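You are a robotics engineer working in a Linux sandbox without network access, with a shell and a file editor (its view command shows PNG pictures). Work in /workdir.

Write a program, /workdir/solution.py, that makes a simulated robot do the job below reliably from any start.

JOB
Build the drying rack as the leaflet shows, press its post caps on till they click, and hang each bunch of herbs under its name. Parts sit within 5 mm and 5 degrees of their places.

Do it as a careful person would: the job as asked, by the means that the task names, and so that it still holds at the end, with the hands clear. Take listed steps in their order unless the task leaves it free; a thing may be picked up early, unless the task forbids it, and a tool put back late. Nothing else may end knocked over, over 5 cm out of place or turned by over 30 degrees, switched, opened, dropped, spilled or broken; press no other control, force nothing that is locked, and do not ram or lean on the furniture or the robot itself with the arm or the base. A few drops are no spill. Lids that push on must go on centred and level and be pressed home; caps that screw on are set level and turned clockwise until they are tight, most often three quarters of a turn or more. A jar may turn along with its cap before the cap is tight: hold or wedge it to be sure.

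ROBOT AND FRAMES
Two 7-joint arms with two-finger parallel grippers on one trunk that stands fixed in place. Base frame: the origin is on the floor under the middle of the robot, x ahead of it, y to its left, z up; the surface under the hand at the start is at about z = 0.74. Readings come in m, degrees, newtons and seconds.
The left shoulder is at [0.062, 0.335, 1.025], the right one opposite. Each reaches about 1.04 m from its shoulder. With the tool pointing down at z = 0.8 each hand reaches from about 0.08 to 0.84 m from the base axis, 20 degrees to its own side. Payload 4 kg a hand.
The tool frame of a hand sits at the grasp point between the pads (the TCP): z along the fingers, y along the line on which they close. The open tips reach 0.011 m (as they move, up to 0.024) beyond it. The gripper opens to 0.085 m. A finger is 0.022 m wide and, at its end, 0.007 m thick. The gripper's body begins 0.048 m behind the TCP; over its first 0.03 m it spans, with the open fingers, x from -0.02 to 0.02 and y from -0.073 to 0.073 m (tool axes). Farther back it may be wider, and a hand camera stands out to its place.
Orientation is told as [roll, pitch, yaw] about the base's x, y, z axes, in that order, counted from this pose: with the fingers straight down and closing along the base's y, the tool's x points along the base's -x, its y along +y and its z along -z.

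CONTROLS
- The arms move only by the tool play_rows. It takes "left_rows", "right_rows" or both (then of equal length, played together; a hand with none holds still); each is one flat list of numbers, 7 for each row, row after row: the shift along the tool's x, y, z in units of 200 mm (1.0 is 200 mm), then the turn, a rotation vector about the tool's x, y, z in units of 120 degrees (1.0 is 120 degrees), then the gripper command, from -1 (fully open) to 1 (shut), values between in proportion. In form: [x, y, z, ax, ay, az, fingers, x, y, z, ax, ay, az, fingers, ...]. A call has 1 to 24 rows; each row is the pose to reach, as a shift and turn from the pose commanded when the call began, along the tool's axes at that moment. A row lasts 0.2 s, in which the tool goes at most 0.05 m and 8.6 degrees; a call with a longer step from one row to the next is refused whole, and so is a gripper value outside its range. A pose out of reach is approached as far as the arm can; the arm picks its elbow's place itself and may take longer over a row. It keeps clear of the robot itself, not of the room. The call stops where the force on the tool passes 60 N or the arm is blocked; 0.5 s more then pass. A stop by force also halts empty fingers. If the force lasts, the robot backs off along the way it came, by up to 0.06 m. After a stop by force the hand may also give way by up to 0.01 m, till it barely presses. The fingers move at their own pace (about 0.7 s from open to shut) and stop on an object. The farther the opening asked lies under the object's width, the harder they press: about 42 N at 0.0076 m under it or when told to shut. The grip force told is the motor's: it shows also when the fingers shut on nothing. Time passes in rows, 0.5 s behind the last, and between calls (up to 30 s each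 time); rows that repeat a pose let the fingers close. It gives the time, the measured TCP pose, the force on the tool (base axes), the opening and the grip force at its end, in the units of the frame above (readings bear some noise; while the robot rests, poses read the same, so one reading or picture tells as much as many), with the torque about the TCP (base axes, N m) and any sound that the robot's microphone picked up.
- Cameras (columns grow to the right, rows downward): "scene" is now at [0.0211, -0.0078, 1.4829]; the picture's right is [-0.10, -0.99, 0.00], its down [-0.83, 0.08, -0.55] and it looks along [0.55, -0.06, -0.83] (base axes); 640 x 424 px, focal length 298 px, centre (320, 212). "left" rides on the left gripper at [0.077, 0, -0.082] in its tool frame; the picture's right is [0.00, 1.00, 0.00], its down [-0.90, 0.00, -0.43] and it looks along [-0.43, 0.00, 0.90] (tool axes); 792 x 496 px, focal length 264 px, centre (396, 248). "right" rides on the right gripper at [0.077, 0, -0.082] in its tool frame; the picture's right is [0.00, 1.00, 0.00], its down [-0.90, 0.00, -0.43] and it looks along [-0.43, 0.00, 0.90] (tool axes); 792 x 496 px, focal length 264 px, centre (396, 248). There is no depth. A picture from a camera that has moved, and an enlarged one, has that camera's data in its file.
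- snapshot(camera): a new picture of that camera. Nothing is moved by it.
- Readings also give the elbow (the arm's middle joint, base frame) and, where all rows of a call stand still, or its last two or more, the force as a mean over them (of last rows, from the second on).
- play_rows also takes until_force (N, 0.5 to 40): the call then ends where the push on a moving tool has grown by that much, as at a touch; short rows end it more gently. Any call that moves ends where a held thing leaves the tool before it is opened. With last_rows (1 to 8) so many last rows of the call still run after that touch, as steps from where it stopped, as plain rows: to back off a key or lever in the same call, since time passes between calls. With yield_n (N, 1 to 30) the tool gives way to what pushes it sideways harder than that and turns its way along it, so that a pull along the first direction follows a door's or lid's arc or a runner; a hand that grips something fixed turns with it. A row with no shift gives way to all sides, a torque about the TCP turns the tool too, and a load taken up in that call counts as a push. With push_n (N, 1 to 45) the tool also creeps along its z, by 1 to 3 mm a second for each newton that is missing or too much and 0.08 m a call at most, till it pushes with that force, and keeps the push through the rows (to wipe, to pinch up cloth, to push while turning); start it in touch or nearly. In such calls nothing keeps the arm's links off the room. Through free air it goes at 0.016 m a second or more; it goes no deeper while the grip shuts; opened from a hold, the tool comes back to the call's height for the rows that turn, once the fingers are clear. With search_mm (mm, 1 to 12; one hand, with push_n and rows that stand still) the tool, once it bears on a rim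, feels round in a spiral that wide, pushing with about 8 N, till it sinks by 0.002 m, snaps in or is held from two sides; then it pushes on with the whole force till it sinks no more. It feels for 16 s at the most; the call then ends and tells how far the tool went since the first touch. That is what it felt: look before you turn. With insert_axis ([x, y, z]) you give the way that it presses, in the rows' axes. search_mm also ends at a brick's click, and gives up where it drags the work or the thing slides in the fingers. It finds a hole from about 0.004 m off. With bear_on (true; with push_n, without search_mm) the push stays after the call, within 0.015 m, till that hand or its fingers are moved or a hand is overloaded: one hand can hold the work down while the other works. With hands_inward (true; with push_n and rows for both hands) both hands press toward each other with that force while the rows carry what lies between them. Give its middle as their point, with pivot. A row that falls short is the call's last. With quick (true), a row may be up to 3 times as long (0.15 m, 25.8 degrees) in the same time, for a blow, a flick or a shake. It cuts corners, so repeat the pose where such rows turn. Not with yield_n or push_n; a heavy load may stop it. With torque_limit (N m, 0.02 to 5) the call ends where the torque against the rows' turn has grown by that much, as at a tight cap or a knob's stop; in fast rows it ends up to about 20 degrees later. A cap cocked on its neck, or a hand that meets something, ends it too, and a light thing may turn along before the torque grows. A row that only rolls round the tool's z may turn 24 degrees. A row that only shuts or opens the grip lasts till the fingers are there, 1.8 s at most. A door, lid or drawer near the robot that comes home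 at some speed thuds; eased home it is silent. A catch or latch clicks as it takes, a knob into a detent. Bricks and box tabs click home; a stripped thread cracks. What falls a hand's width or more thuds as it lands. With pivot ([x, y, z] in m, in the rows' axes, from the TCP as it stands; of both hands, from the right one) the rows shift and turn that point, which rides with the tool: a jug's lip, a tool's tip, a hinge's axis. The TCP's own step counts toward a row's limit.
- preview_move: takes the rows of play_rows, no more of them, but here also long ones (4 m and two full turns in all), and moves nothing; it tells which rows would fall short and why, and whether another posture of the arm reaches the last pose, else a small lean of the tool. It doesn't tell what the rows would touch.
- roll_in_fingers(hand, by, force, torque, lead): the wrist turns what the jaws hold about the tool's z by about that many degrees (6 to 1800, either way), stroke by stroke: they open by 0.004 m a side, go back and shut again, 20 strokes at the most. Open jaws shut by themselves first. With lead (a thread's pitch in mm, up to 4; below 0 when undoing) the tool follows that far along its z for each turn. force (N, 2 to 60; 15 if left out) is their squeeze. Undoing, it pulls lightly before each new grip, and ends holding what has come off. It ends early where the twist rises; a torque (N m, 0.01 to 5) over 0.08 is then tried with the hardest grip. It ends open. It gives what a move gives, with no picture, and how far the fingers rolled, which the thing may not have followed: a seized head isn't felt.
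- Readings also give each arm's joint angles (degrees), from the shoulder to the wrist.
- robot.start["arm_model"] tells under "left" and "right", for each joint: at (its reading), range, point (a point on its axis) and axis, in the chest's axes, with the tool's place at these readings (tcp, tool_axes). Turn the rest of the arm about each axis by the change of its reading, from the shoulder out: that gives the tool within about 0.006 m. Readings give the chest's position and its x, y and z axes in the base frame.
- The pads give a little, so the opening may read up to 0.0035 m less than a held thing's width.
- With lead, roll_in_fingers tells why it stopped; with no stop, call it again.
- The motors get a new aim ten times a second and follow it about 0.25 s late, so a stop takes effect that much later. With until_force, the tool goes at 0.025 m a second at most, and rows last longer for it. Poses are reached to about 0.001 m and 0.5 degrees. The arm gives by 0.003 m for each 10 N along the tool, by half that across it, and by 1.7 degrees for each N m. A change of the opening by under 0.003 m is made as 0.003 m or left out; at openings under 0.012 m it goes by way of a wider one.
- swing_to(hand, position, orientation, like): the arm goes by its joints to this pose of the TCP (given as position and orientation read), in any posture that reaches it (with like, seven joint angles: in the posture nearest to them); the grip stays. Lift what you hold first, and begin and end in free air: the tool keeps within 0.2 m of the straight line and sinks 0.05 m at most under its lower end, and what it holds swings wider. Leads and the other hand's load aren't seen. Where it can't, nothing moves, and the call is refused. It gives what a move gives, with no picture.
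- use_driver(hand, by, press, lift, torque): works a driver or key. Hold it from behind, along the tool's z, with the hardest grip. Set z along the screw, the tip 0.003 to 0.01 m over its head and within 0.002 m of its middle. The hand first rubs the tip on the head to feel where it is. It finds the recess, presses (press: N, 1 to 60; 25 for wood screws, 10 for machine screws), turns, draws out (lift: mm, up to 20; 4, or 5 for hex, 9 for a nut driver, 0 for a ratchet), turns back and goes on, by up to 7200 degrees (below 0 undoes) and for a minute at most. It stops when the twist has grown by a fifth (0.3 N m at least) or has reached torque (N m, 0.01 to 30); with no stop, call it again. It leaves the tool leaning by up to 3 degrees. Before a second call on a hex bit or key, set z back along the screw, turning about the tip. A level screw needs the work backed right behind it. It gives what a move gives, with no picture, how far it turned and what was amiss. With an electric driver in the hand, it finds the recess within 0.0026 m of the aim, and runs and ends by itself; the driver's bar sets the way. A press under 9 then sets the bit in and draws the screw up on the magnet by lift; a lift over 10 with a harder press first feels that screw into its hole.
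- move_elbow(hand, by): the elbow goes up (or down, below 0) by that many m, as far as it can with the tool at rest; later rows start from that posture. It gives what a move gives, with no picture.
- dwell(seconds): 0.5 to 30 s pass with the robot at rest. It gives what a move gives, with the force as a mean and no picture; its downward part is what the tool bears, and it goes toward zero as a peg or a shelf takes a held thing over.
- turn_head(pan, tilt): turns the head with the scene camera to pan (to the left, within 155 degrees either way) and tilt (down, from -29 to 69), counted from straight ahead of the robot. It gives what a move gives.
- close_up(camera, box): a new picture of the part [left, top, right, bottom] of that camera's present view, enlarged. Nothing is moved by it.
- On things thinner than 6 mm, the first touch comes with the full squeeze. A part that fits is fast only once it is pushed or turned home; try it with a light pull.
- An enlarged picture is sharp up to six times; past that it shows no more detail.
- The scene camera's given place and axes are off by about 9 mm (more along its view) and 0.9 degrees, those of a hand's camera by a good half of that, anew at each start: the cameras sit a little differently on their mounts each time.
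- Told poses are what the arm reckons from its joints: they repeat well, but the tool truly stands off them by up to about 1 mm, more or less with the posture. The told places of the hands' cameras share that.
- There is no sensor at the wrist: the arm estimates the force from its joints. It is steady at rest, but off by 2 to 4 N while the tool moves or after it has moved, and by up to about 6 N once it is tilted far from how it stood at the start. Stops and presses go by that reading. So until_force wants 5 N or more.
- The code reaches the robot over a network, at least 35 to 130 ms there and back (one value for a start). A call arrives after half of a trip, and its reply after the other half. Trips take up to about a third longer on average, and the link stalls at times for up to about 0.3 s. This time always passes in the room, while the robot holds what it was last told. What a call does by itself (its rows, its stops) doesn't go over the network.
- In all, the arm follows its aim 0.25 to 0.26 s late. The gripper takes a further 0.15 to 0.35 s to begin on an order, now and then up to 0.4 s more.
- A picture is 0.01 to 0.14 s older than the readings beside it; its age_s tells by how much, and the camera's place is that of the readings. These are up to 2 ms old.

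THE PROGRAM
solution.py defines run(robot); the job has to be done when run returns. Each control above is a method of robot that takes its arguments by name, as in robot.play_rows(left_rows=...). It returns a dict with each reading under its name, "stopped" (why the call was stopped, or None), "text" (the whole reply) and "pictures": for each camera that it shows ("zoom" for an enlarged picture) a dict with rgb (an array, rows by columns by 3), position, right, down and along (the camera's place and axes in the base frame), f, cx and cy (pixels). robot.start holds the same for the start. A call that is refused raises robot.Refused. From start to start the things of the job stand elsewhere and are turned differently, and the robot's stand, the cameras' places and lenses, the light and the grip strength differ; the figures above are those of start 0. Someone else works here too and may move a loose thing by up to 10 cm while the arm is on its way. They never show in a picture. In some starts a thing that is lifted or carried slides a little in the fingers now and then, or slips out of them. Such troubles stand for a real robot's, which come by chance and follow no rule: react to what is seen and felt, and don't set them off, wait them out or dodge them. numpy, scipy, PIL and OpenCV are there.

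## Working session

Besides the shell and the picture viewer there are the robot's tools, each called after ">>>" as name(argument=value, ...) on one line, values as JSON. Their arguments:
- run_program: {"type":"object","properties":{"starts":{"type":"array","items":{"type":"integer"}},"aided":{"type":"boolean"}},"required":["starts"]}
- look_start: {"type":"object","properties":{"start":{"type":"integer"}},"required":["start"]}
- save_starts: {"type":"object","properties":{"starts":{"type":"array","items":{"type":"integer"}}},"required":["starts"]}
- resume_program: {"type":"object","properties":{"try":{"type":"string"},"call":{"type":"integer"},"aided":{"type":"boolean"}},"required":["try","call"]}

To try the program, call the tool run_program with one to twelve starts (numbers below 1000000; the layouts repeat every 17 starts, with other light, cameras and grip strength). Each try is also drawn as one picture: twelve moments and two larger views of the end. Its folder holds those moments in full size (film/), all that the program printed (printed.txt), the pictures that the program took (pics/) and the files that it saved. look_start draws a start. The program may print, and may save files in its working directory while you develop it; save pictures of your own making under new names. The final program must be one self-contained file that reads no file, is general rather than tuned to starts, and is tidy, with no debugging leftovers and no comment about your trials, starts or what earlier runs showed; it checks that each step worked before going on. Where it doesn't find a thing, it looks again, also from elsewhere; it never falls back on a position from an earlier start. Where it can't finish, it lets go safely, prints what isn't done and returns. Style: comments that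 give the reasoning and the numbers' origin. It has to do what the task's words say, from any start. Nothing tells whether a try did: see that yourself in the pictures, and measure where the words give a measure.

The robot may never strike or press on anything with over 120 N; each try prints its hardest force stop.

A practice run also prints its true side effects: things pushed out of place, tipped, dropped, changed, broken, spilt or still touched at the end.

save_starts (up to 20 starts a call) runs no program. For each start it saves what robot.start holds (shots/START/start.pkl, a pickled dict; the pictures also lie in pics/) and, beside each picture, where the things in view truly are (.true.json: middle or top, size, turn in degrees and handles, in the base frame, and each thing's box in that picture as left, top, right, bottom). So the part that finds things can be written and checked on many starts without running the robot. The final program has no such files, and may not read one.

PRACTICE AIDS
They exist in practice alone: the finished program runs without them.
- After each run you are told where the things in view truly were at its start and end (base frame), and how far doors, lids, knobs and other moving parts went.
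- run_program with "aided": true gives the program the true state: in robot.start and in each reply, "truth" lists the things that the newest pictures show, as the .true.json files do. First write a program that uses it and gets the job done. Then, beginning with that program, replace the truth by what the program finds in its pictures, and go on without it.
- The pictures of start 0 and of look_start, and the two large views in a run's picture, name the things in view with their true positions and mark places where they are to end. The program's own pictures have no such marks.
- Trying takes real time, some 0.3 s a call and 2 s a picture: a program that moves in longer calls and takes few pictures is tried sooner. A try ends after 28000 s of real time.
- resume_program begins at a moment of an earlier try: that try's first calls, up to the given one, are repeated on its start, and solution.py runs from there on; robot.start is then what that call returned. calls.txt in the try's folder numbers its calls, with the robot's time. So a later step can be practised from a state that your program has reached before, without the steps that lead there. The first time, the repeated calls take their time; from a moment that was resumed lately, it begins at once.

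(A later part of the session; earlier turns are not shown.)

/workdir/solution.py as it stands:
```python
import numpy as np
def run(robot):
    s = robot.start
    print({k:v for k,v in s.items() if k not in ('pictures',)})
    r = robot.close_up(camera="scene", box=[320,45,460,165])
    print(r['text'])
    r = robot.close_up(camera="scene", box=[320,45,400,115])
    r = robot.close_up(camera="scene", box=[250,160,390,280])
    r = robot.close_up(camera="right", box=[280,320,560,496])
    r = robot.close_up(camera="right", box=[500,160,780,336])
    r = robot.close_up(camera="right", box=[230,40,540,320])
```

View /workdir/runs/002_start0/pics/001_zoom.png

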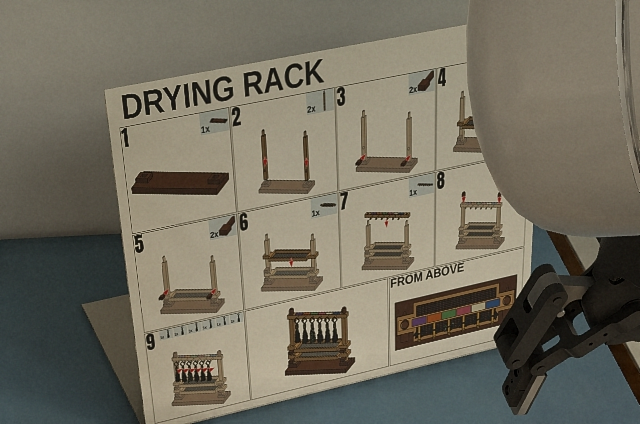

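View /workdir/runs/002_start0/pics/004_zoom.png

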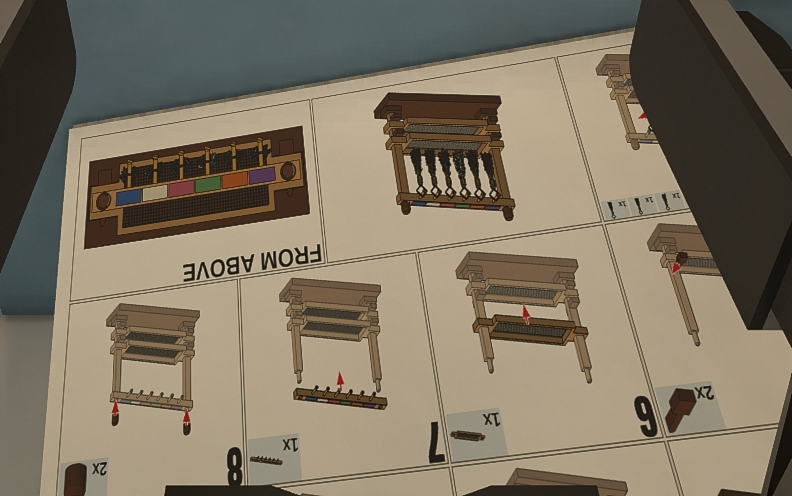

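View /workdir/runs/002_start0/pics/005_zoom.png

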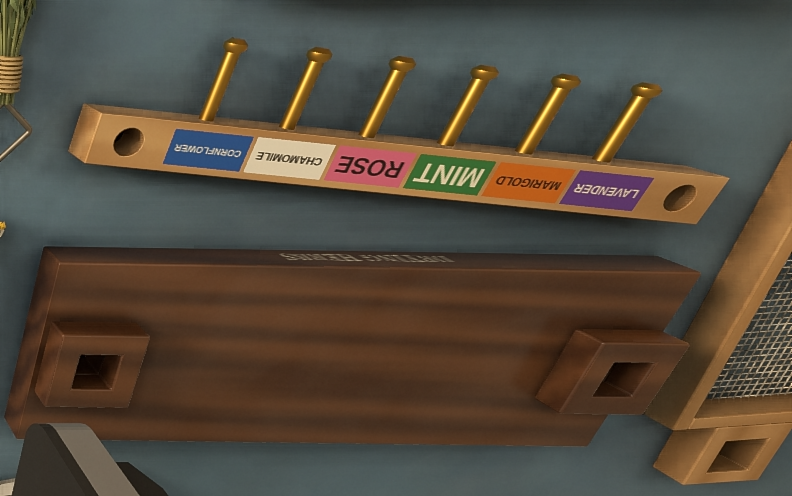

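View /workdir/runs/002_start0/pics/006_zoom.png

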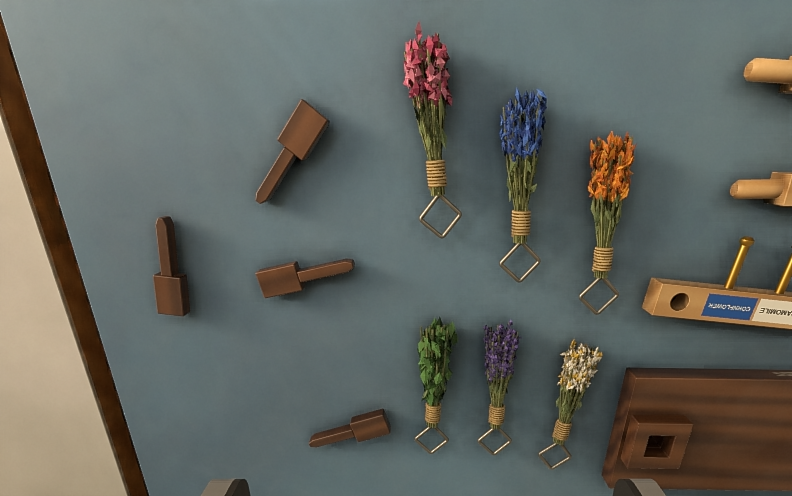

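View /workdir/runs/002_start0/film.png

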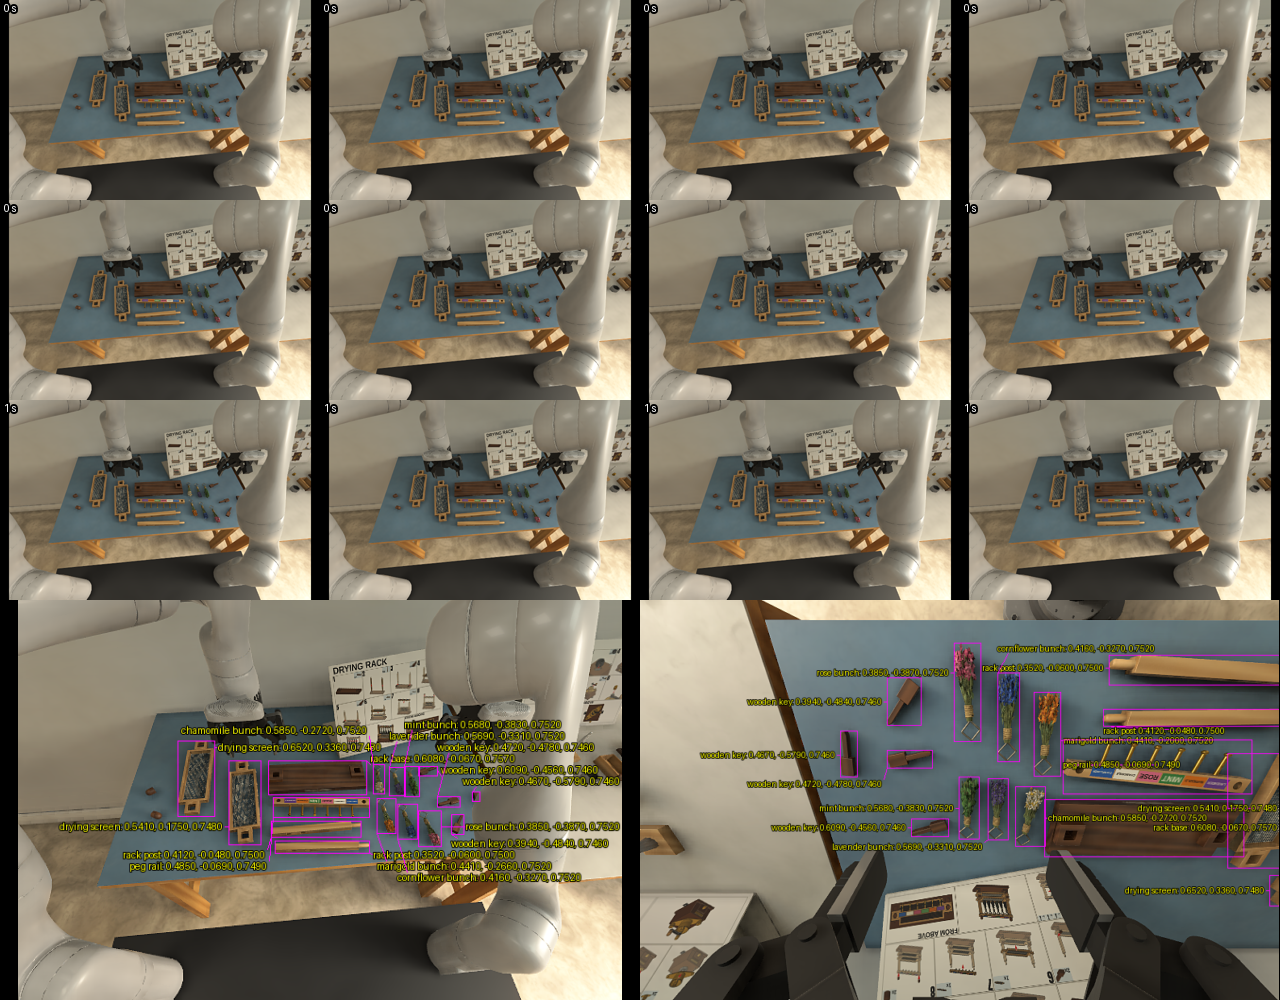

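```bash
cd /workdir; python3 -c "
import pickle, numpy as np, cv2
ims=[]
for i in range(17):
    s=pickle.load(open(f'shots/{i}/start.pkl','rb'))
    im=s['pictures']['scene']['rgb'][:,:,::-1].copy()
    cv2.putText(im,str(i),(5,25),0,1,(0,255,255),2)
    ims.append(im)
    print(i,s['left_position'],s['left_orientation'],s['right_position'],s['right_orientation'],s['head pan, tilt'],s['chest position'], s['left_joint angles'], s['right_joint angles'], s['pictures']['left']['f'], s['pictures']['right']['f'], s['pictures']['scene']['f'])
ims.append(ims[0]*0)
cv2.imwrite('pics/m0.png',np.vstack([np.hstack(ims[i*3:i*3+3]) for i in range(3)]))
cv2.imwrite('pics/m1.png',np.vstack([np.hstack(ims[9+i*3:9+i*3+3]) for i in range(3)]))
"
python3 - <<'EOF'
import json
for i in range(17):
    d={}
    for c in ('scene','left','right'):
        for t in json.load(open(f'/workdir/shots/{i}/pics/000_{c}.true.json'))['things']:
            d[(t['name'],tuple(t['centre']))]=t
    print('--',i)
    print('; '.join(f"{k[0][:12]} {k[1][0]:.3f},{k[1][1]:.3f},{k[1][2]:.3f} y{t['yaw']:.0f}" for k,t in sorted(d.items())))
    if i<17: print({k[0]:t['size'] for k,t in d.items() if 'bunch' not in k[0] or 'rose' in k[0]})
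EOF
```

```text
0 [0.4525, 0.0847, 1.0536] [0.0, 0.0, 0.0] [0.4654, -0.3952, 1.0117] [0.0, 0.0, -0.1] [-5.8, 56.5] [-0.0002, 0.0001, 1.0249] [18.2, 22.9, -20.9, 78.0, 8.0, 80.6, 141.0] [41.7, 31.8, 80.5, 95.9, -31.9, 80.0, -136.7] 263.5 263.5 297.8
1 [0.3761, 0.0096, 1.0366] [0.0, 0.0, 0.0] [0.5501, -0.5355, 1.0177] [0.0, -0.1, -0.1] [-2.0, 57.1] [0.0001, -0.0, 1.0245] [42.3, 20.3, -4.3, 83.4, 1.5, 76.4, 133.4] [0.4, 35.8, 44.5, 69.5, -24.4, 83.8, -139.1] 263.5 263.5 267.7
2 [0.5147, 0.1753, 0.9893] [0.0, 0.0, 0.0] [0.4695, -0.2744, 1.0511] [0.0, -0.1, -0.1] [0.0, 53.6] [0.0, -0.0002, 1.0249] [-3.8, 30.5, -36.5, 82.6, 18.4, 72.9, 145.6] [-38.9, 35.2, -80.6, 86.9, 34.7, 87.1, 138.3] 263.5 263.5 284.0
3 [0.5385, 0.0739, 1.0345] [0.0, 0.0, 0.0] [0.5386, -0.5258, 1.0079] [0.0, -0.1, 0.0] [-4.3, 55.0] [0.0001, 0.0001, 1.0248] [13.8, 36.1, -29.0, 62.2, 16.6, 85.5, 140.7] [-0.1, 33.1, 39.6, 74.2, -20.7, 79.8, -141.3] 263.5 263.5 300.8
4 [0.4579, 0.0413, 0.9828] [0.0, 0.0, -0.1] [0.3719, -0.4639, 0.9896] [0.0, -0.1, 0.0] [-6.6, 56.0] [-0.0, -0.0, 1.025] [23.7, 29.2, -19.6, 81.3, 10.0, 71.1, 135.9] [4.0, 8.2, 31.4, 109.8, -4.8, 63.2, -150.7] 263.5 263.5 251.6
5 [0.4394, 0.1354, 1.0901] [-0.1, -0.1, -0.1] [0.4532, -0.2996, 1.0582] [0.0, 0.0, 0.0] [8.2, 51.8] [-0.0002, 0.0001, 1.0247] [-2.2, 20.5, -43.0, 78.9, 13.8, 85.8, 140.1] [-45.7, 35.3, -86.1, 89.0, 35.2, 88.5, 139.4] 263.5 263.5 277.6
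6 [0.4594, 0.0185, 0.9814] [0.0, 0.0, 0.0] [0.511, -0.5519, 0.9884] [0.0, 0.0, 0.0] [-3.9, 55.1] [-0.0001, 0.0, 1.0247] [37.1, 29.7, -1.1, 78.7, 0.6, 71.6, 141.7] [-6.0, 31.0, 33.9, 79.7, -17.3, 74.5, -139.3] 263.5 263.5 297.3
7 [0.4565, 0.0569, 0.9989] [-0.1, 0.0, 0.0] [0.4218, -0.3433, 1.0836] [0.0, -0.1, -0.1] [-0.1, 52.1] [-0.0001, 0.0002, 1.0248] [20.2, 27.5, -22.5, 81.6, 10.6, 72.9, 136.5] [117.6, -37.7, 77.0, 93.6, 36.8, 95.0, 139.8] 263.5 263.5 298.0
8 [0.4945, 0.2265, 1.0539] [0.0, 0.0, 0.3] [0.4663, -0.2794, 1.0858] [0.0, -0.1, 0.0] [1.4, 60.2] [0.0, -0.0, 1.0248] [-15.4, 25.0, -44.5, 80.6, 17.4, 81.5, 150.7] [-39.0, 30.4, -77.0, 82.2, 29.5, 90.2, 144.1] 263.5 263.5 242.4
9 [0.5187, 0.1625, 0.9926] [0.0, 0.0, 0.1] [0.5014, -0.3767, 1.0122] [-0.1, 0.0, 0.2] [-3.9, 55.1] [0.0001, -0.0, 1.0248] [-4.5, 32.6, -41.3, 80.4, 21.6, 75.0, 142.0] [28.7, 25.3, 52.2, 89.3, -20.4, 75.4, -153.8] 263.5 263.5 303.6
10 [0.3741, 0.0381, 1.0252] [0.0, 0.0, 0.0] [0.4304, -0.332, 1.0914] [0.0, -0.1, 0.0] [-6.1, 54.8] [0.0001, 0.0001, 1.0248] [38.9, 17.9, -5.2, 89.0, 1.6, 73.3, 135.7] [119.7, -34.5, 81.3, 91.0, 34.2, 94.0, 142.5] 263.5 263.5 277.6
11 [0.3747, 0.0335, 1.0074] [0.0, 0.0, 0.0] [0.4696, -0.4157, 1.0103] [0.0, 0.0, 0.0] [-5.0, 54.0] [-0.0, -0.0001, 1.0248] [38.4, 19.2, -6.5, 90.6, 2.3, 70.3, 134.7] [37.2, 32.0, 78.2, 94.7, -31.8, 79.8, -134.8] 263.5 263.5 241.9
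12 [0.4932, 0.2288, 1.0274] [0.0, -0.1, 0.0] [0.4182, -0.1917, 1.0707] [0.0, -0.1, 0.0] [4.9, 49.9] [-0.0, -0.0001, 1.0247] [-7.1, 22.4, -29.5, 85.2, 11.2, 75.3, 156.6] [-16.8, 15.8, -49.3, 89.4, 12.1, 80.3, 146.4] 263.5 263.5 322.4
13 [0.5023, 0.2073, 1.0407] [0.0, 0.0, 0.0] [0.482, -0.2521, 1.0114] [0.1, -0.1, 0.0] [0.0, 42.8] [0.0, 0.0001, 1.0247] [-7.4, 25.0, -35.3, 80.3, 14.4, 79.2, 152.0] [-31.6, 33.9, -69.2, 89.5, 32.1, 78.9, 139.3] 263.5 263.5 306.4
14 [0.5277, 0.1311, 1.0261] [0.0, -0.1, 0.0] [0.4776, -0.259, 1.0344] [0.0, -0.1, 0.0] [1.4, 51.7] [0.0002, 0.0001, 1.0248] [0.4, 33.9, -41.4, 71.6, 21.9, 82.1, 140.3] [-33.8, 32.7, -71.7, 87.5, 31.2, 82.3, 140.6] 263.5 263.5 242.9
15 [0.4481, 0.103, 1.0492] [0.0, 0.0, 0.1] [0.4815, -0.2526, 1.022] [0.1, 0.0, -0.1] [1.1, 54.1] [-0.0001, 0.0, 1.0249] [9.2, 22.8, -31.5, 80.9, 11.9, 79.6, 139.0] [-31.7, 33.2, -69.3, 88.1, 31.2, 80.4, 140.1] 263.5 263.5 274.1
16 [0.5404, 0.0563, 1.0644] [0.1, 0.0, 0.1] [0.485, -0.3976, 1.0557] [0.0, -0.2, 0.1] [-7.8, 51.1] [0.0001, -0.0001, 1.0248] [19.8, 36.3, -21.7, 54.3, 12.7, 91.4, 142.6] [28.7, 21.9, 55.6, 86.1, -18.2, 81.4, -152.3] 263.5 263.5 258.4
-- 0
chamomile bu 0.585,-0.272,0.752 y-96; cornflower b 0.416,-0.327,0.752 y-86; drying scree 0.541,0.175,0.748 y5; drying scree 0.652,0.336,0.748 y2; lavender bun 0.569,-0.331,0.752 y-89; marigold bun 0.441,-0.266,0.752 y-86; mint bunch 0.568,-0.383,0.752 y-92; peg rail 0.485,-0.069,0.749 y-96; rack base 0.608,-0.067,0.757 y-91; rack post 0.352,-0.060,0.750 y87; rack post 0.412,-0.048,0.750 y91; rose bunch 0.385,-0.387,0.752 y-83; wooden key 0.394,-0.484,0.746 y-128; wooden key 0.467,-0.579,0.746 y83; wooden key 0.472,-0.478,0.746 y12; wooden key 0.609,-0.456,0.746 y-162
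{'rack base': [0.32, 0.11, 0.034], 'rack post': [0.02, 0.02, 0.27], 'drying screen': [0.312, 0.09, 0.016], 'wooden key': [0.02, 0.071, 0.012], 'rose bunch': [0.032, 0.024, 0.124], 'peg rail': [0.304, 0.061, 0.018]}
-- 1
chamomile bu 0.495,-0.258,0.752 y-93; cornflower b 0.340,-0.337,0.752 y-92; drying scree 0.418,0.188,0.748 y0; drying scree 0.453,0.351,0.748 y-3; lavender bun 0.532,-0.322,0.752 y-84; marigold bun 0.354,-0.268,0.752 y-88; mint bunch 0.552,-0.396,0.752 y-87; peg rail 0.424,-0.048,0.749 y-94; rack base 0.574,-0.055,0.757 y-98; rack post 0.280,-0.065,0.750 y92; rack post 0.339,-0.030,0.750 y83; rose bunch 0.374,-0.429,0.752 y-57; wooden key 0.343,-0.523,0.746 y-57; wooden key 0.527,-0.503,0.746 y166; wooden key 0.601,-0.583,0.746 y-46; wooden key 0.647,-0.469,0.746 y-157
{'rack base': [0.32, 0.11, 0.034], 'rack post': [0.02, 0.02, 0.27], 'drying screen': [0.312, 0.09, 0.016], 'wooden key': [0.02, 0.071, 0.012], 'rose bunch': [0.032, 0.024, 0.124], 'peg rail': [0.304, 0.061, 0.018]}
-- 2
chamomile bu 0.625,-0.156,0.752 y-91; cornflower b 0.469,-0.224,0.752 y-88; drying scree 0.532,0.289,0.748 y2; drying scree 0.550,0.408,0.748 y-1; lavender bun 0.624,-0.222,0.752 y-86; marigold bun 0.458,-0.167,0.752 y-87; mint bunch 0.670,-0.298,0.752 y-69; peg rail 0.540,0.031,0.749 y-96; rack base 0.672,0.048,0.757 y-90; rack post 0.382,0.009,0.750 y90; rack post 0.456,0.082,0.750 y90; rose bunch 0.476,-0.297,0.752 y-95; wooden key 0.444,-0.369,0.746 y-5; wooden key 0.512,-0.456,0.746 y-27; wooden key 0.623,-0.397,0.746 y-63; wooden key 0.752,-0.463,0.746 y46
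{'rack base': [0.32, 0.11, 0.034], 'rack post': [0.02, 0.02, 0.27], 'drying screen': [0.312, 0.09, 0.016], 'wooden key': [0.02, 0.071, 0.012], 'rose bunch': [0.032, 0.024, 0.124], 'peg rail': [0.304, 0.061, 0.018]}
-- 3
chamomile bu 0.689,-0.244,0.752 y-91; cornflower b 0.473,-0.336,0.752 y-89; drying scree 0.537,0.189,0.748 y-3; drying scree 0.629,0.324,0.748 y1; lavender bun 0.628,-0.331,0.752 y-88; marigold bun 0.444,-0.268,0.752 y-85; mint bunch 0.641,-0.397,0.752 y-88; peg rail 0.517,-0.076,0.749 y-91; rack base 0.664,-0.047,0.757 y-93; rack post 0.371,-0.065,0.750 y90; rack post 0.421,-0.037,0.750 y89; rose bunch 0.492,-0.395,0.752 y-85; wooden key 0.387,-0.496,0.746 y96; wooden key 0.486,-0.570,0.746 y142; wooden key 0.585,-0.451,0.746 y104; wooden key 0.636,-0.586,0.746 y-19
{'rack base': [0.32, 0.11, 0.034], 'rack post': [0.02, 0.02, 0.27], 'drying screen': [0.312, 0.09, 0.016], 'wooden key': [0.02, 0.071, 0.012], 'rose bunch': [0.032, 0.024, 0.124], 'peg rail': [0.304, 0.061, 0.018]}
-- 4
chamomile bu 0.587,-0.314,0.752 y-88; cornflower b 0.410,-0.376,0.752 y-95; drying scree 0.514,0.280,0.748 y-6; drying scree 0.621,0.145,0.748 y3; lavender bun 0.600,-0.371,0.752 y-97; marigold bun 0.438,-0.303,0.752 y-90; mint bunch 0.583,-0.439,0.752 y-86; peg rail 0.476,-0.083,0.749 y-88; rack base 0.625,-0.115,0.757 y-88; rack post 0.349,-0.135,0.750 y87; rack post 0.400,-0.120,0.750 y89; rose bunch 0.416,-0.441,0.752 y-83; wooden key 0.427,-0.540,0.746 y179; wooden key 0.490,-0.632,0.746 y-123; wooden key 0.522,-0.498,0.746 y-87; wooden key 0.599,-0.613,0.746 y-173
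{'rack base': [0.32, 0.11, 0.034], 'rack post': [0.02, 0.02, 0.27], 'drying screen': [0.312, 0.09, 0.016], 'wooden key': [0.02, 0.071, 0.012], 'rose bunch': [0.032, 0.024, 0.124], 'peg rail': [0.304, 0.061, 0.018]}
-- 5
chamomile bu 0.724,-0.166,0.752 y-94; cornflower b 0.595,-0.229,0.752 y-84; drying scree 0.663,0.413,0.748 y0; drying scree 0.683,0.297,0.748 y1; lavender bun 0.772,-0.228,0.752 y-84; marigold bun 0.555,-0.171,0.752 y-87; mint bunch 0.760,-0.282,0.752 y-90; peg rail 0.641,0.032,0.749 y-90; rack base 0.794,0.055,0.757 y-81; rack post 0.497,0.096,0.750 y90; rack post 0.548,0.023,0.750 y95; rose bunch 0.542,-0.322,0.752 y-119; wooden key 0.587,-0.453,0.746 y-8; wooden key 0.644,-0.309,0.746 y-155; wooden key 0.741,-0.394,0.746 y-86; wooden key 0.837,-0.387,0.746 y-78
{'rack base': [0.32, 0.11, 0.034], 'rack post': [0.02, 0.02, 0.27], 'drying screen': [0.312, 0.09, 0.016], 'wooden key': [0.02, 0.071, 0.012], 'rose bunch': [0.032, 0.024, 0.124], 'peg rail': [0.304, 0.061, 0.018]}
-- 6
chamomile bu 0.639,-0.275,0.752 y-92; cornflower b 0.400,-0.303,0.752 y-86; drying scree 0.553,0.183,0.748 y-1; drying scree 0.706,0.331,0.748 y-8; lavender bun 0.630,-0.332,0.752 y-89; marigold bun 0.447,-0.250,0.752 y-90; mint bunch 0.564,-0.423,0.752 y-118; peg rail 0.481,-0.050,0.749 y-90; rack base 0.616,-0.056,0.757 y-102; rack post 0.324,-0.044,0.750 y89; rack post 0.406,-0.038,0.750 y82; rose bunch 0.391,-0.400,0.752 y-75; wooden key 0.360,-0.526,0.746 y-131; wooden key 0.458,-0.489,0.746 y-179; wooden key 0.497,-0.585,0.746 y-139; wooden key 0.565,-0.538,0.746 y-8
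{'rack base': [0.32, 0.11, 0.034], 'rack post': [0.02, 0.02, 0.27], 'drying screen': [0.312, 0.09, 0.016], 'wooden key': [0.02, 0.071, 0.012], 'rose bunch': [0.032, 0.024, 0.124], 'peg rail': [0.304, 0.061, 0.018]}
-- 7
chamomile bu 0.684,-0.215,0.752 y-87; cornflower b 0.541,-0.295,0.752 y-92; drying scree 0.620,0.381,0.748 y5; drying scree 0.676,0.234,0.748 y-177; lavender bun 0.682,-0.267,0.752 y-91; marigold bun 0.525,-0.212,0.752 y-91; mint bunch 0.666,-0.355,0.752 y-98; peg rail 0.576,-0.014,0.749 y-91; rack base 0.712,-0.009,0.757 y-93; rack post 0.448,-0.012,0.750 y92; rack post 0.493,-0.018,0.750 y90; rose bunch 0.506,-0.350,0.752 y-92; wooden key 0.464,-0.464,0.746 y127; wooden key 0.531,-0.484,0.746 y-10; wooden key 0.639,-0.445,0.746 y-131; wooden key 0.724,-0.531,0.746 y138
{'rack base': [0.32, 0.11, 0.034], 'rack post': [0.02, 0.02, 0.27], 'drying screen': [0.312, 0.09, 0.016], 'wooden key': [0.02, 0.071, 0.012], 'rose bunch': [0.032, 0.024, 0.124], 'peg rail': [0.304, 0.061, 0.018]}
-- 8
chamomile bu 0.549,-0.166,0.752 y-91; cornflower b 0.385,-0.219,0.752 y-90; drying scree 0.458,0.448,0.748 y-2; drying scree 0.524,0.283,0.748 y-1; lavender bun 0.582,-0.220,0.752 y-85; marigold bun 0.386,-0.161,0.752 y-90; mint bunch 0.565,-0.284,0.752 y-80; peg rail 0.428,0.034,0.749 y-93; rack base 0.577,0.044,0.757 y-96; rack post 0.295,0.066,0.750 y99; rack post 0.353,0.050,0.750 y90; rose bunch 0.376,-0.287,0.752 y-79; wooden key 0.272,-0.163,0.746 y53; wooden key 0.329,-0.485,0.746 y-154; wooden key 0.383,-0.415,0.746 y-101; wooden key 0.565,-0.378,0.746 y-110
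{'rack base': [0.32, 0.11, 0.034], 'rack post': [0.02, 0.02, 0.27], 'drying screen': [0.312, 0.09, 0.016], 'wooden key': [0.02, 0.071, 0.012], 'rose bunch': [0.032, 0.024, 0.124], 'peg rail': [0.304, 0.061, 0.018]}
-- 9
chamomile bu 0.601,-0.183,0.752 y-109; cornflower b 0.404,-0.261,0.752 y-100; drying scree 0.470,0.237,0.748 y-4; drying scree 0.483,0.357,0.748 y0; lavender bun 0.568,-0.263,0.752 y-90; marigold bun 0.445,-0.193,0.752 y-89; mint bunch 0.571,-0.337,0.752 y-91; peg rail 0.483,0.013,0.749 y-91; rack base 0.711,0.079,0.757 y-3; rack post 0.341,0.030,0.750 y87; rack post 0.391,0.006,0.750 y88; rose bunch 0.384,-0.341,0.752 y-98; wooden key 0.363,-0.411,0.746 y-98; wooden key 0.365,-0.480,0.746 y140; wooden key 0.517,-0.451,0.746 y164; wooden key 0.618,-0.414,0.746 y-70
{'rack base': [0.32, 0.11, 0.034], 'rack post': [0.02, 0.02, 0.27], 'drying screen': [0.312, 0.09, 0.016], 'wooden key': [0.02, 0.071, 0.012], 'rose bunch': [0.032, 0.024, 0.124], 'peg rail': [0.304, 0.061, 0.018]}
-- 10
chamomile bu 0.599,-0.248,0.752 y-88; cornflower b 0.416,-0.332,0.752 y-83; drying scree 0.478,0.170,0.748 y5; drying scree 0.525,0.305,0.748 y-2; lavender bun 0.603,-0.326,0.752 y-80; marigold bun 0.415,-0.262,0.752 y-102; mint bunch 0.670,-0.413,0.752 y-76; peg rail 0.582,-0.159,0.749 y0; rack base 0.705,-0.020,0.757 y166; rack post 0.339,-0.080,0.750 y94; rack post 0.391,-0.038,0.750 y93; rose bunch 0.488,-0.389,0.752 y-92; wooden key 0.362,-0.451,0.746 y-45; wooden key 0.390,-0.575,0.746 y140; wooden key 0.492,-0.499,0.746 y34; wooden key 0.599,-0.481,0.746 y-96
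{'rack base': [0.32, 0.11, 0.034], 'rack post': [0.02, 0.02, 0.27], 'drying screen': [0.312, 0.09, 0.016], 'wooden key': [0.02, 0.071, 0.012], 'rose bunch': [0.032, 0.024, 0.124], 'peg rail': [0.304, 0.061, 0.018]}
-- 11
chamomile bu 0.657,-0.199,0.752 y-122; cornflower b 0.422,-0.314,0.752 y-88; drying scree 0.484,0.183,0.748 y2; drying scree 0.504,0.307,0.748 y-1; lavender bun 0.637,-0.328,0.752 y-90; marigold bun 0.425,-0.250,0.752 y-91; mint bunch 0.644,-0.419,0.752 y-85; peg rail 0.492,-0.041,0.749 y80; rack base 0.734,-0.001,0.757 y-14; rack post 0.361,-0.019,0.750 y92; rack post 0.403,-0.050,0.750 y90; rose bunch 0.439,-0.371,0.752 y-89; wooden key 0.355,-0.547,0.746 y40; wooden key 0.456,-0.519,0.746 y134; wooden key 0.561,-0.563,0.746 y-30; wooden key 0.634,-0.520,0.746 y-176
{'rack base': [0.32, 0.11, 0.034], 'rack post': [0.02, 0.02, 0.27], 'drying screen': [0.312, 0.09, 0.016], 'wooden key': [0.02, 0.071, 0.012], 'rose bunch': [0.032, 0.024, 0.124], 'peg rail': [0.304, 0.061, 0.018]}
-- 12
chamomile bu 0.724,-0.119,0.752 y-92; cornflower b 0.579,-0.171,0.752 y-87; drying scree 0.655,0.459,0.748 y0; drying scree 0.666,0.349,0.748 y0; lavender bun 0.743,-0.178,0.752 y-83; marigold bun 0.575,-0.111,0.752 y-97; mint bunch 0.790,-0.244,0.752 y-95; peg rail 0.636,0.105,0.749 y-80; rack base 0.774,0.092,0.757 y-88; rack post 0.498,0.105,0.750 y82; rack post 0.553,0.100,0.750 y90; rose bunch 0.586,-0.230,0.752 y-91; wooden key 0.567,-0.407,0.746 y175; wooden key 0.597,-0.295,0.746 y109; wooden key 0.631,-0.373,0.746 y-143; wooden key 0.705,-0.352,0.746 y-5
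{'rack base': [0.32, 0.11, 0.034], 'rack post': [0.02, 0.02, 0.27], 'drying screen': [0.312, 0.09, 0.016], 'wooden key': [0.02, 0.071, 0.012], 'rose bunch': [0.032, 0.024, 0.124], 'peg rail': [0.304, 0.061, 0.018]}
-- 13
chamomile bu 0.686,-0.160,0.752 y-90; cornflower b 0.553,-0.259,0.752 y-92; drying scree 0.573,0.449,0.748 y-6; drying scree 0.608,0.284,0.748 y6; lavender bun 0.703,-0.214,0.752 y-94; marigold bun 0.520,-0.144,0.752 y-86; mint bunch 0.737,-0.293,0.752 y-75; peg rail 0.569,0.049,0.749 y-94; rack base 0.693,0.032,0.757 y-91; rack post 0.452,0.041,0.750 y92; rack post 0.503,0.065,0.750 y90; rose bunch 0.569,-0.338,0.752 y-105; wooden key 0.438,-0.294,0.746 y7; wooden key 0.473,-0.432,0.746 y133; wooden key 0.778,-0.439,0.746 y116; wooden key 0.793,-0.114,0.746 y174
{'rack base': [0.32, 0.11, 0.034], 'rack post': [0.02, 0.02, 0.27], 'drying screen': [0.312, 0.09, 0.016], 'wooden key': [0.02, 0.071, 0.012], 'rose bunch': [0.032, 0.024, 0.124], 'peg rail': [0.304, 0.061, 0.018]}
-- 14
chamomile bu 0.695,-0.159,0.752 y-96; cornflower b 0.482,-0.213,0.752 y-101; drying scree 0.630,0.298,0.748 y1; drying scree 0.690,0.429,0.748 y-2; lavender bun 0.665,-0.218,0.752 y-88; marigold bun 0.504,-0.149,0.752 y-91; mint bunch 0.666,-0.282,0.752 y-100; peg rail 0.573,0.051,0.749 y-88; rack base 0.712,0.048,0.757 y-101; rack post 0.455,0.029,0.750 y90; rack post 0.499,0.034,0.750 y89; rose bunch 0.520,-0.285,0.752 y-89; wooden key 0.502,-0.405,0.746 y-57; wooden key 0.601,-0.343,0.746 y-82; wooden key 0.749,-0.479,0.746 y-118; wooden key 0.765,-0.377,0.746 y-155
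{'rack base': [0.32, 0.11, 0.034], 'rack post': [0.02, 0.02, 0.27], 'drying screen': [0.312, 0.09, 0.016], 'wooden key': [0.02, 0.071, 0.012], 'rose bunch': [0.032, 0.024, 0.124], 'peg rail': [0.304, 0.061, 0.018]}
-- 15
chamomile bu 0.634,-0.103,0.752 y-82; cornflower b 0.422,-0.228,0.752 y-93; drying scree 0.489,0.290,0.748 y4; drying scree 0.505,0.409,0.748 y0; lavender bun 0.584,-0.215,0.752 y-84; marigold bun 0.401,-0.164,0.752 y-80; mint bunch 0.615,-0.325,0.752 y-115; peg rail 0.481,0.064,0.749 y-87; rack base 0.720,0.071,0.757 y-169; rack post 0.345,0.042,0.750 y82; rack post 0.403,0.050,0.750 y90; rose bunch 0.432,-0.284,0.752 y-89; wooden key 0.392,-0.401,0.746 y-177; wooden key 0.448,-0.397,0.746 y-166; wooden key 0.465,-0.481,0.746 y-85; wooden key 0.701,-0.196,0.746 y-139
{'rack base': [0.32, 0.11, 0.034], 'rack post': [0.02, 0.02, 0.27], 'drying screen': [0.312, 0.09, 0.016], 'wooden key': [0.02, 0.071, 0.012], 'rose bunch': [0.032, 0.024, 0.124], 'peg rail': [0.304, 0.061, 0.018]}
-- 16
chamomile bu 0.667,-0.261,0.752 y-91; cornflower b 0.521,-0.322,0.752 y-90; drying scree 0.584,0.196,0.748 y1; drying scree 0.605,0.309,0.748 y0; lavender bun 0.708,-0.323,0.752 y-84; marigold bun 0.522,-0.272,0.752 y-88; mint bunch 0.722,-0.431,0.752 y-92; peg rail 0.606,-0.032,0.749 y-85; rack base 0.849,-0.039,0.757 y-166; rack post 0.431,-0.090,0.750 y91; rack post 0.482,-0.094,0.750 y92; rose bunch 0.562,-0.374,0.752 y-93; wooden key 0.463,-0.477,0.746 y129; wooden key 0.582,-0.586,0.746 y14; wooden key 0.596,-0.450,0.746 y-140; wooden key 0.708,-0.529,0.746 y141
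{'rack base': [0.32, 0.11, 0.034], 'rack post': [0.02, 0.02, 0.27], 'drying screen': [0.312, 0.09, 0.016], 'wooden key': [0.02, 0.071, 0.012], 'rose bunch': [0.032, 0.024, 0.124], 'peg rail': [0.304, 0.061, 0.018]}
```

View /workdir/pics/m0.png

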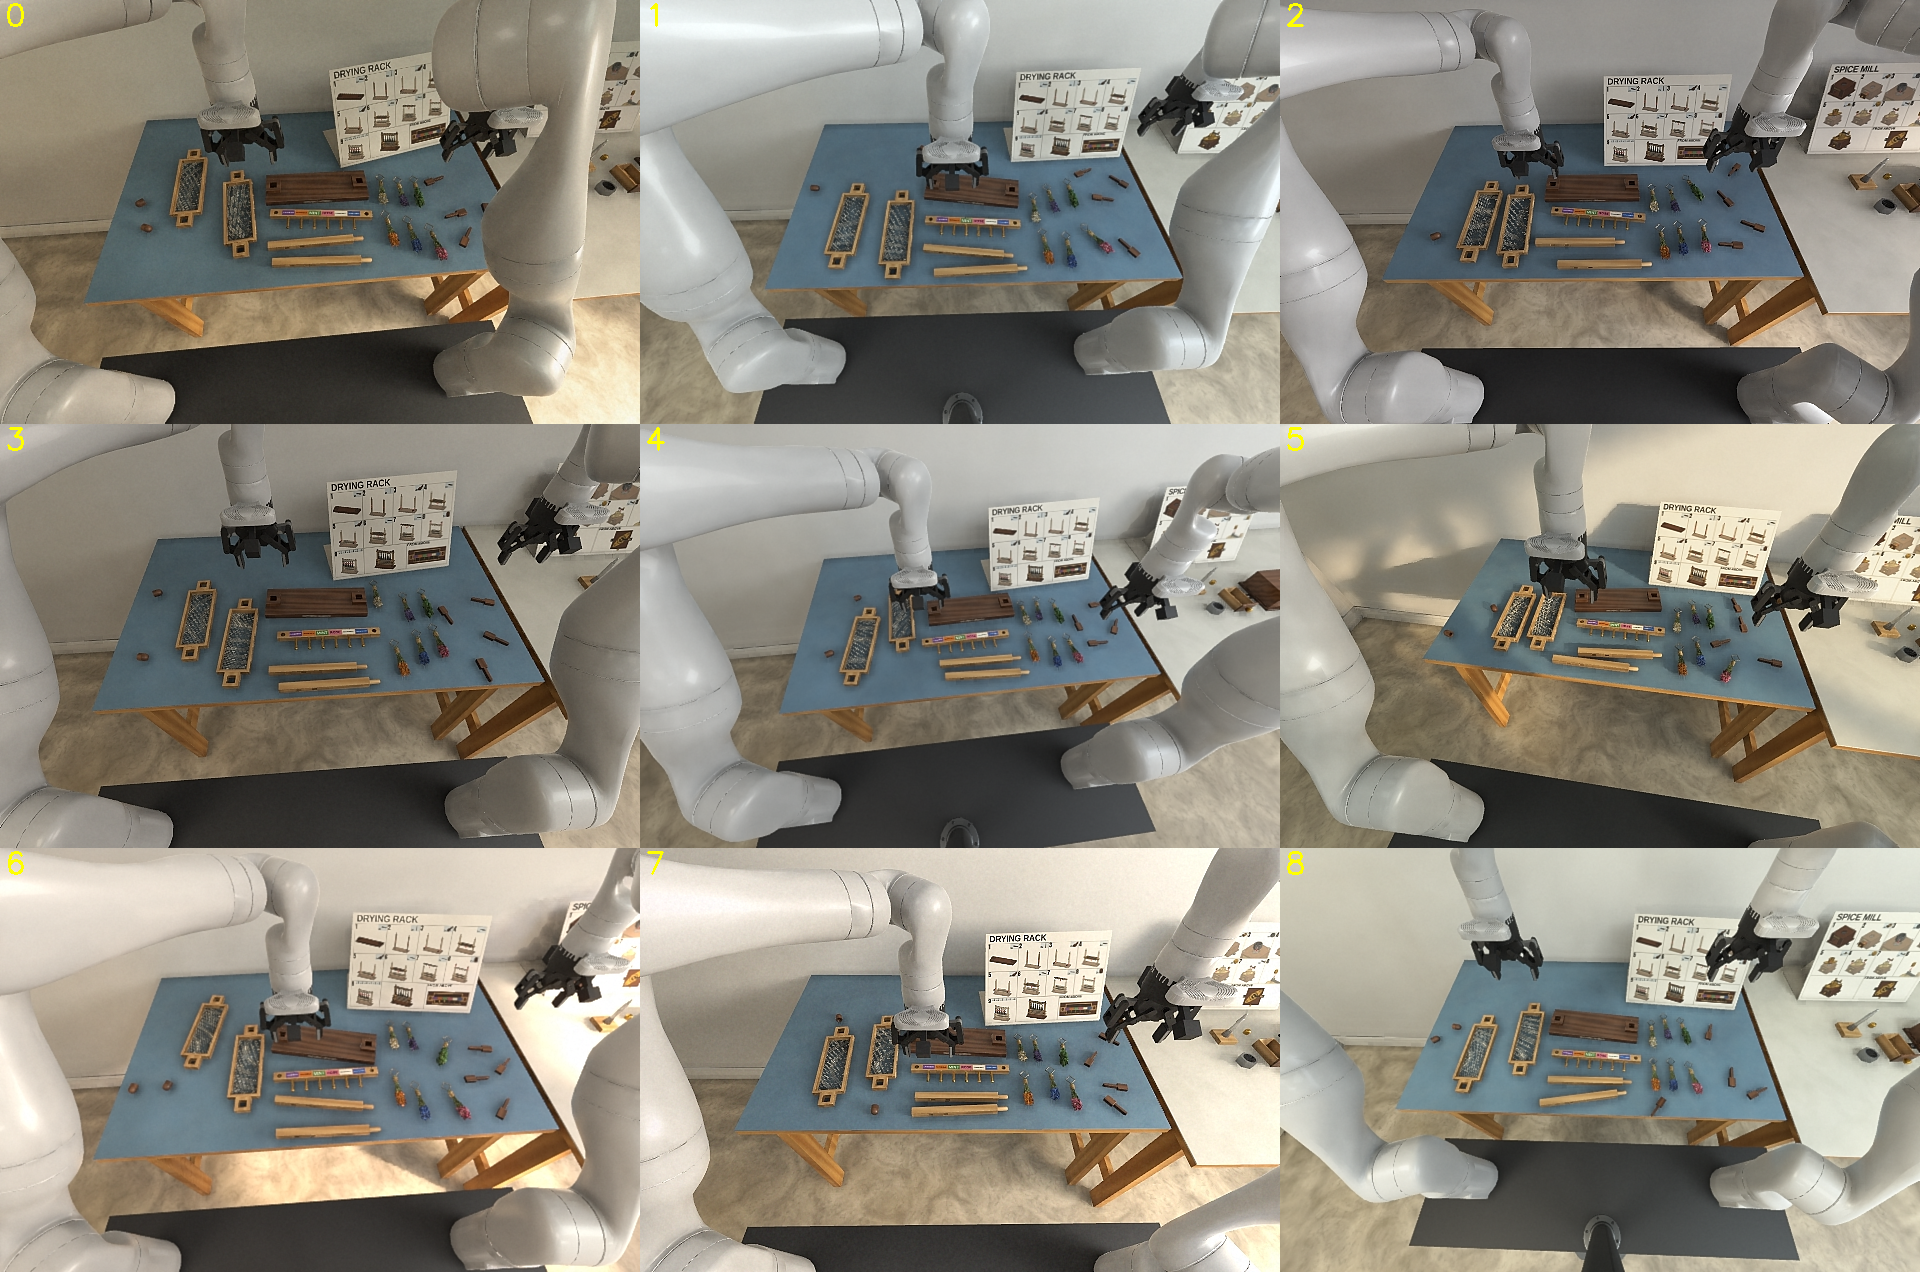

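View /workdir/pics/m1.png

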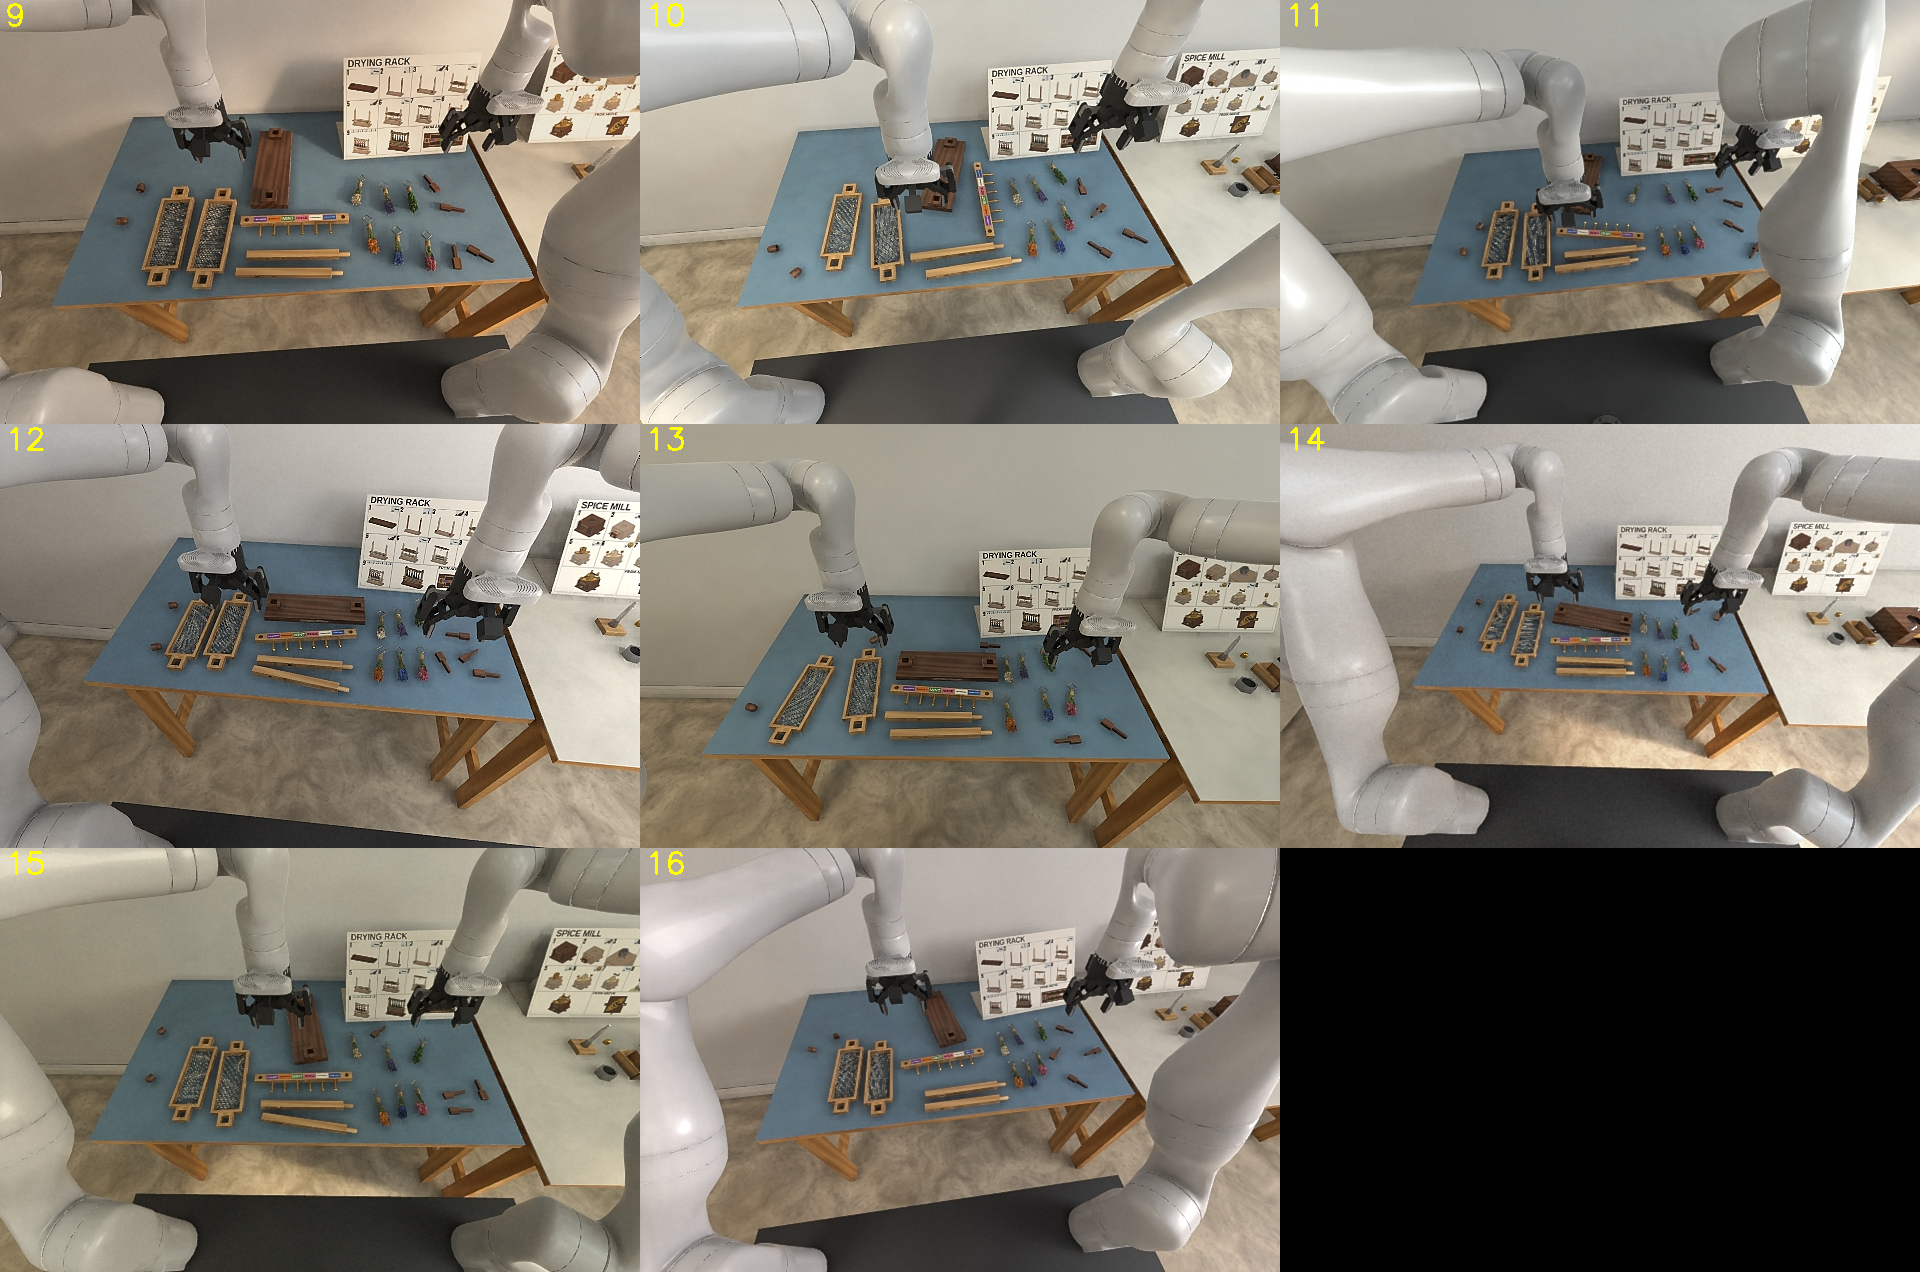

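```bash
mkdir -p /workdir/dev; cd /workdir; cat > dev/mini.py <<'EOF'
import numpy as np, cv2, pickle
from scipy.spatial.transform import Rotation as Rot
R0 = np.diag([-1.,1,-1])
def ori(r,p,y): return Rot.from_euler('xyz',[r,p,y],degrees=True).as_matrix()@R0
class H:
    def __init__(s,robot):
        s.r=robot; s.last=robot.start; s.g={'left':-1,'right':-1}; s.log=[]
    def pose(s,h): return np.array(s.last[h+'_position']), ori(*s.last[h+'_orientation'])
    def go(s,h,p,R=None,g=None,v=0.045,w=8.0,**kw):
        p0,Rc=s.pose(h)
        if R is None: R=Rc
        if g is not None: s.g[h]=g
        d=Rc.T@(np.array(p)-p0); rv=Rot.from_matrix(Rc.T@R).as_rotvec(degrees=True)
        n=max(1,int(np.ceil(max(np.linalg.norm(d)/v,np.linalg.norm(rv)/w))))
        m=min(n,23)
        rows=[]
        for i in list(range(1,m+1))+[m]:
            rows+=list(d*i/n/0.2)+list(rv*i/n/120)+[s.g[h]]
        s.last=s.r.play_rows(**{h+'_rows':[float(x) for x in rows]},**kw)
        print(h,'go',np.round(p,4),'->',s.last[h+'_position'],s.last[h+'_orientation'],s.last['stopped'],s.last[h+'_wrist_force'],s.last[h+'_width'],s.last[h+'_joint angles'],'t',s.last['time'], list(s.last.get('pictures',{})))
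        if m<n and not s.last['stopped']: return s.go(h,p,R,None,v,w,**kw)
        return s.last
    def grip(s,h,g):
        s.g[h]=g
        s.last=s.r.play_rows(**{h+'_rows':[0,0,0,0,0,0,g]})
        print(h,'grip',g,s.last[h+'_width'],s.last[h+'_finger_force'])
    def pic(s,cam,box=None,tag=''):
        r=s.r.snapshot(camera=cam) if box is None else s.r.close_up(camera=cam,box=box)
        p=list(r['pictures'].values())[0]
        s.log.append(dict(tag=tag,cam=cam,box=box,pic=p,read={k:v for k,v in s.last.items() if k not in('pictures',)}))
        return p
    def save(s): pickle.dump(s.log,open('log.pkl','wb'))
EOF
cat dev/mini.py - > solution.py <<'EOF'
def run(robot):
    h=H(robot)
    for b in ([320,40,400,93],[390,40,470,93],[320,80,400,133],[390,80,470,133],[320,110,400,163],[385,110,465,163]):
        h.pic('scene',b,'leaf')
    r=h.go('left',[0.45,0.05,0.90],ori(0,0,0))
    print(r['text'])
    h.pic('left',None,'a')
    h.go('left',[0.28,0.05,0.85],ori(0,-30,0))
    h.pic('left',None,'b')
    h.pic('left',[200,80,464,245],'b')
    h.go('left',[0.44,0.48,0.85],ori(0,0,0))
    h.pic('left',None,'cap')
    h.pic('left',[300,130,500,255],'cap')
    h.save()
EOF
```

```text
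(no output)
```

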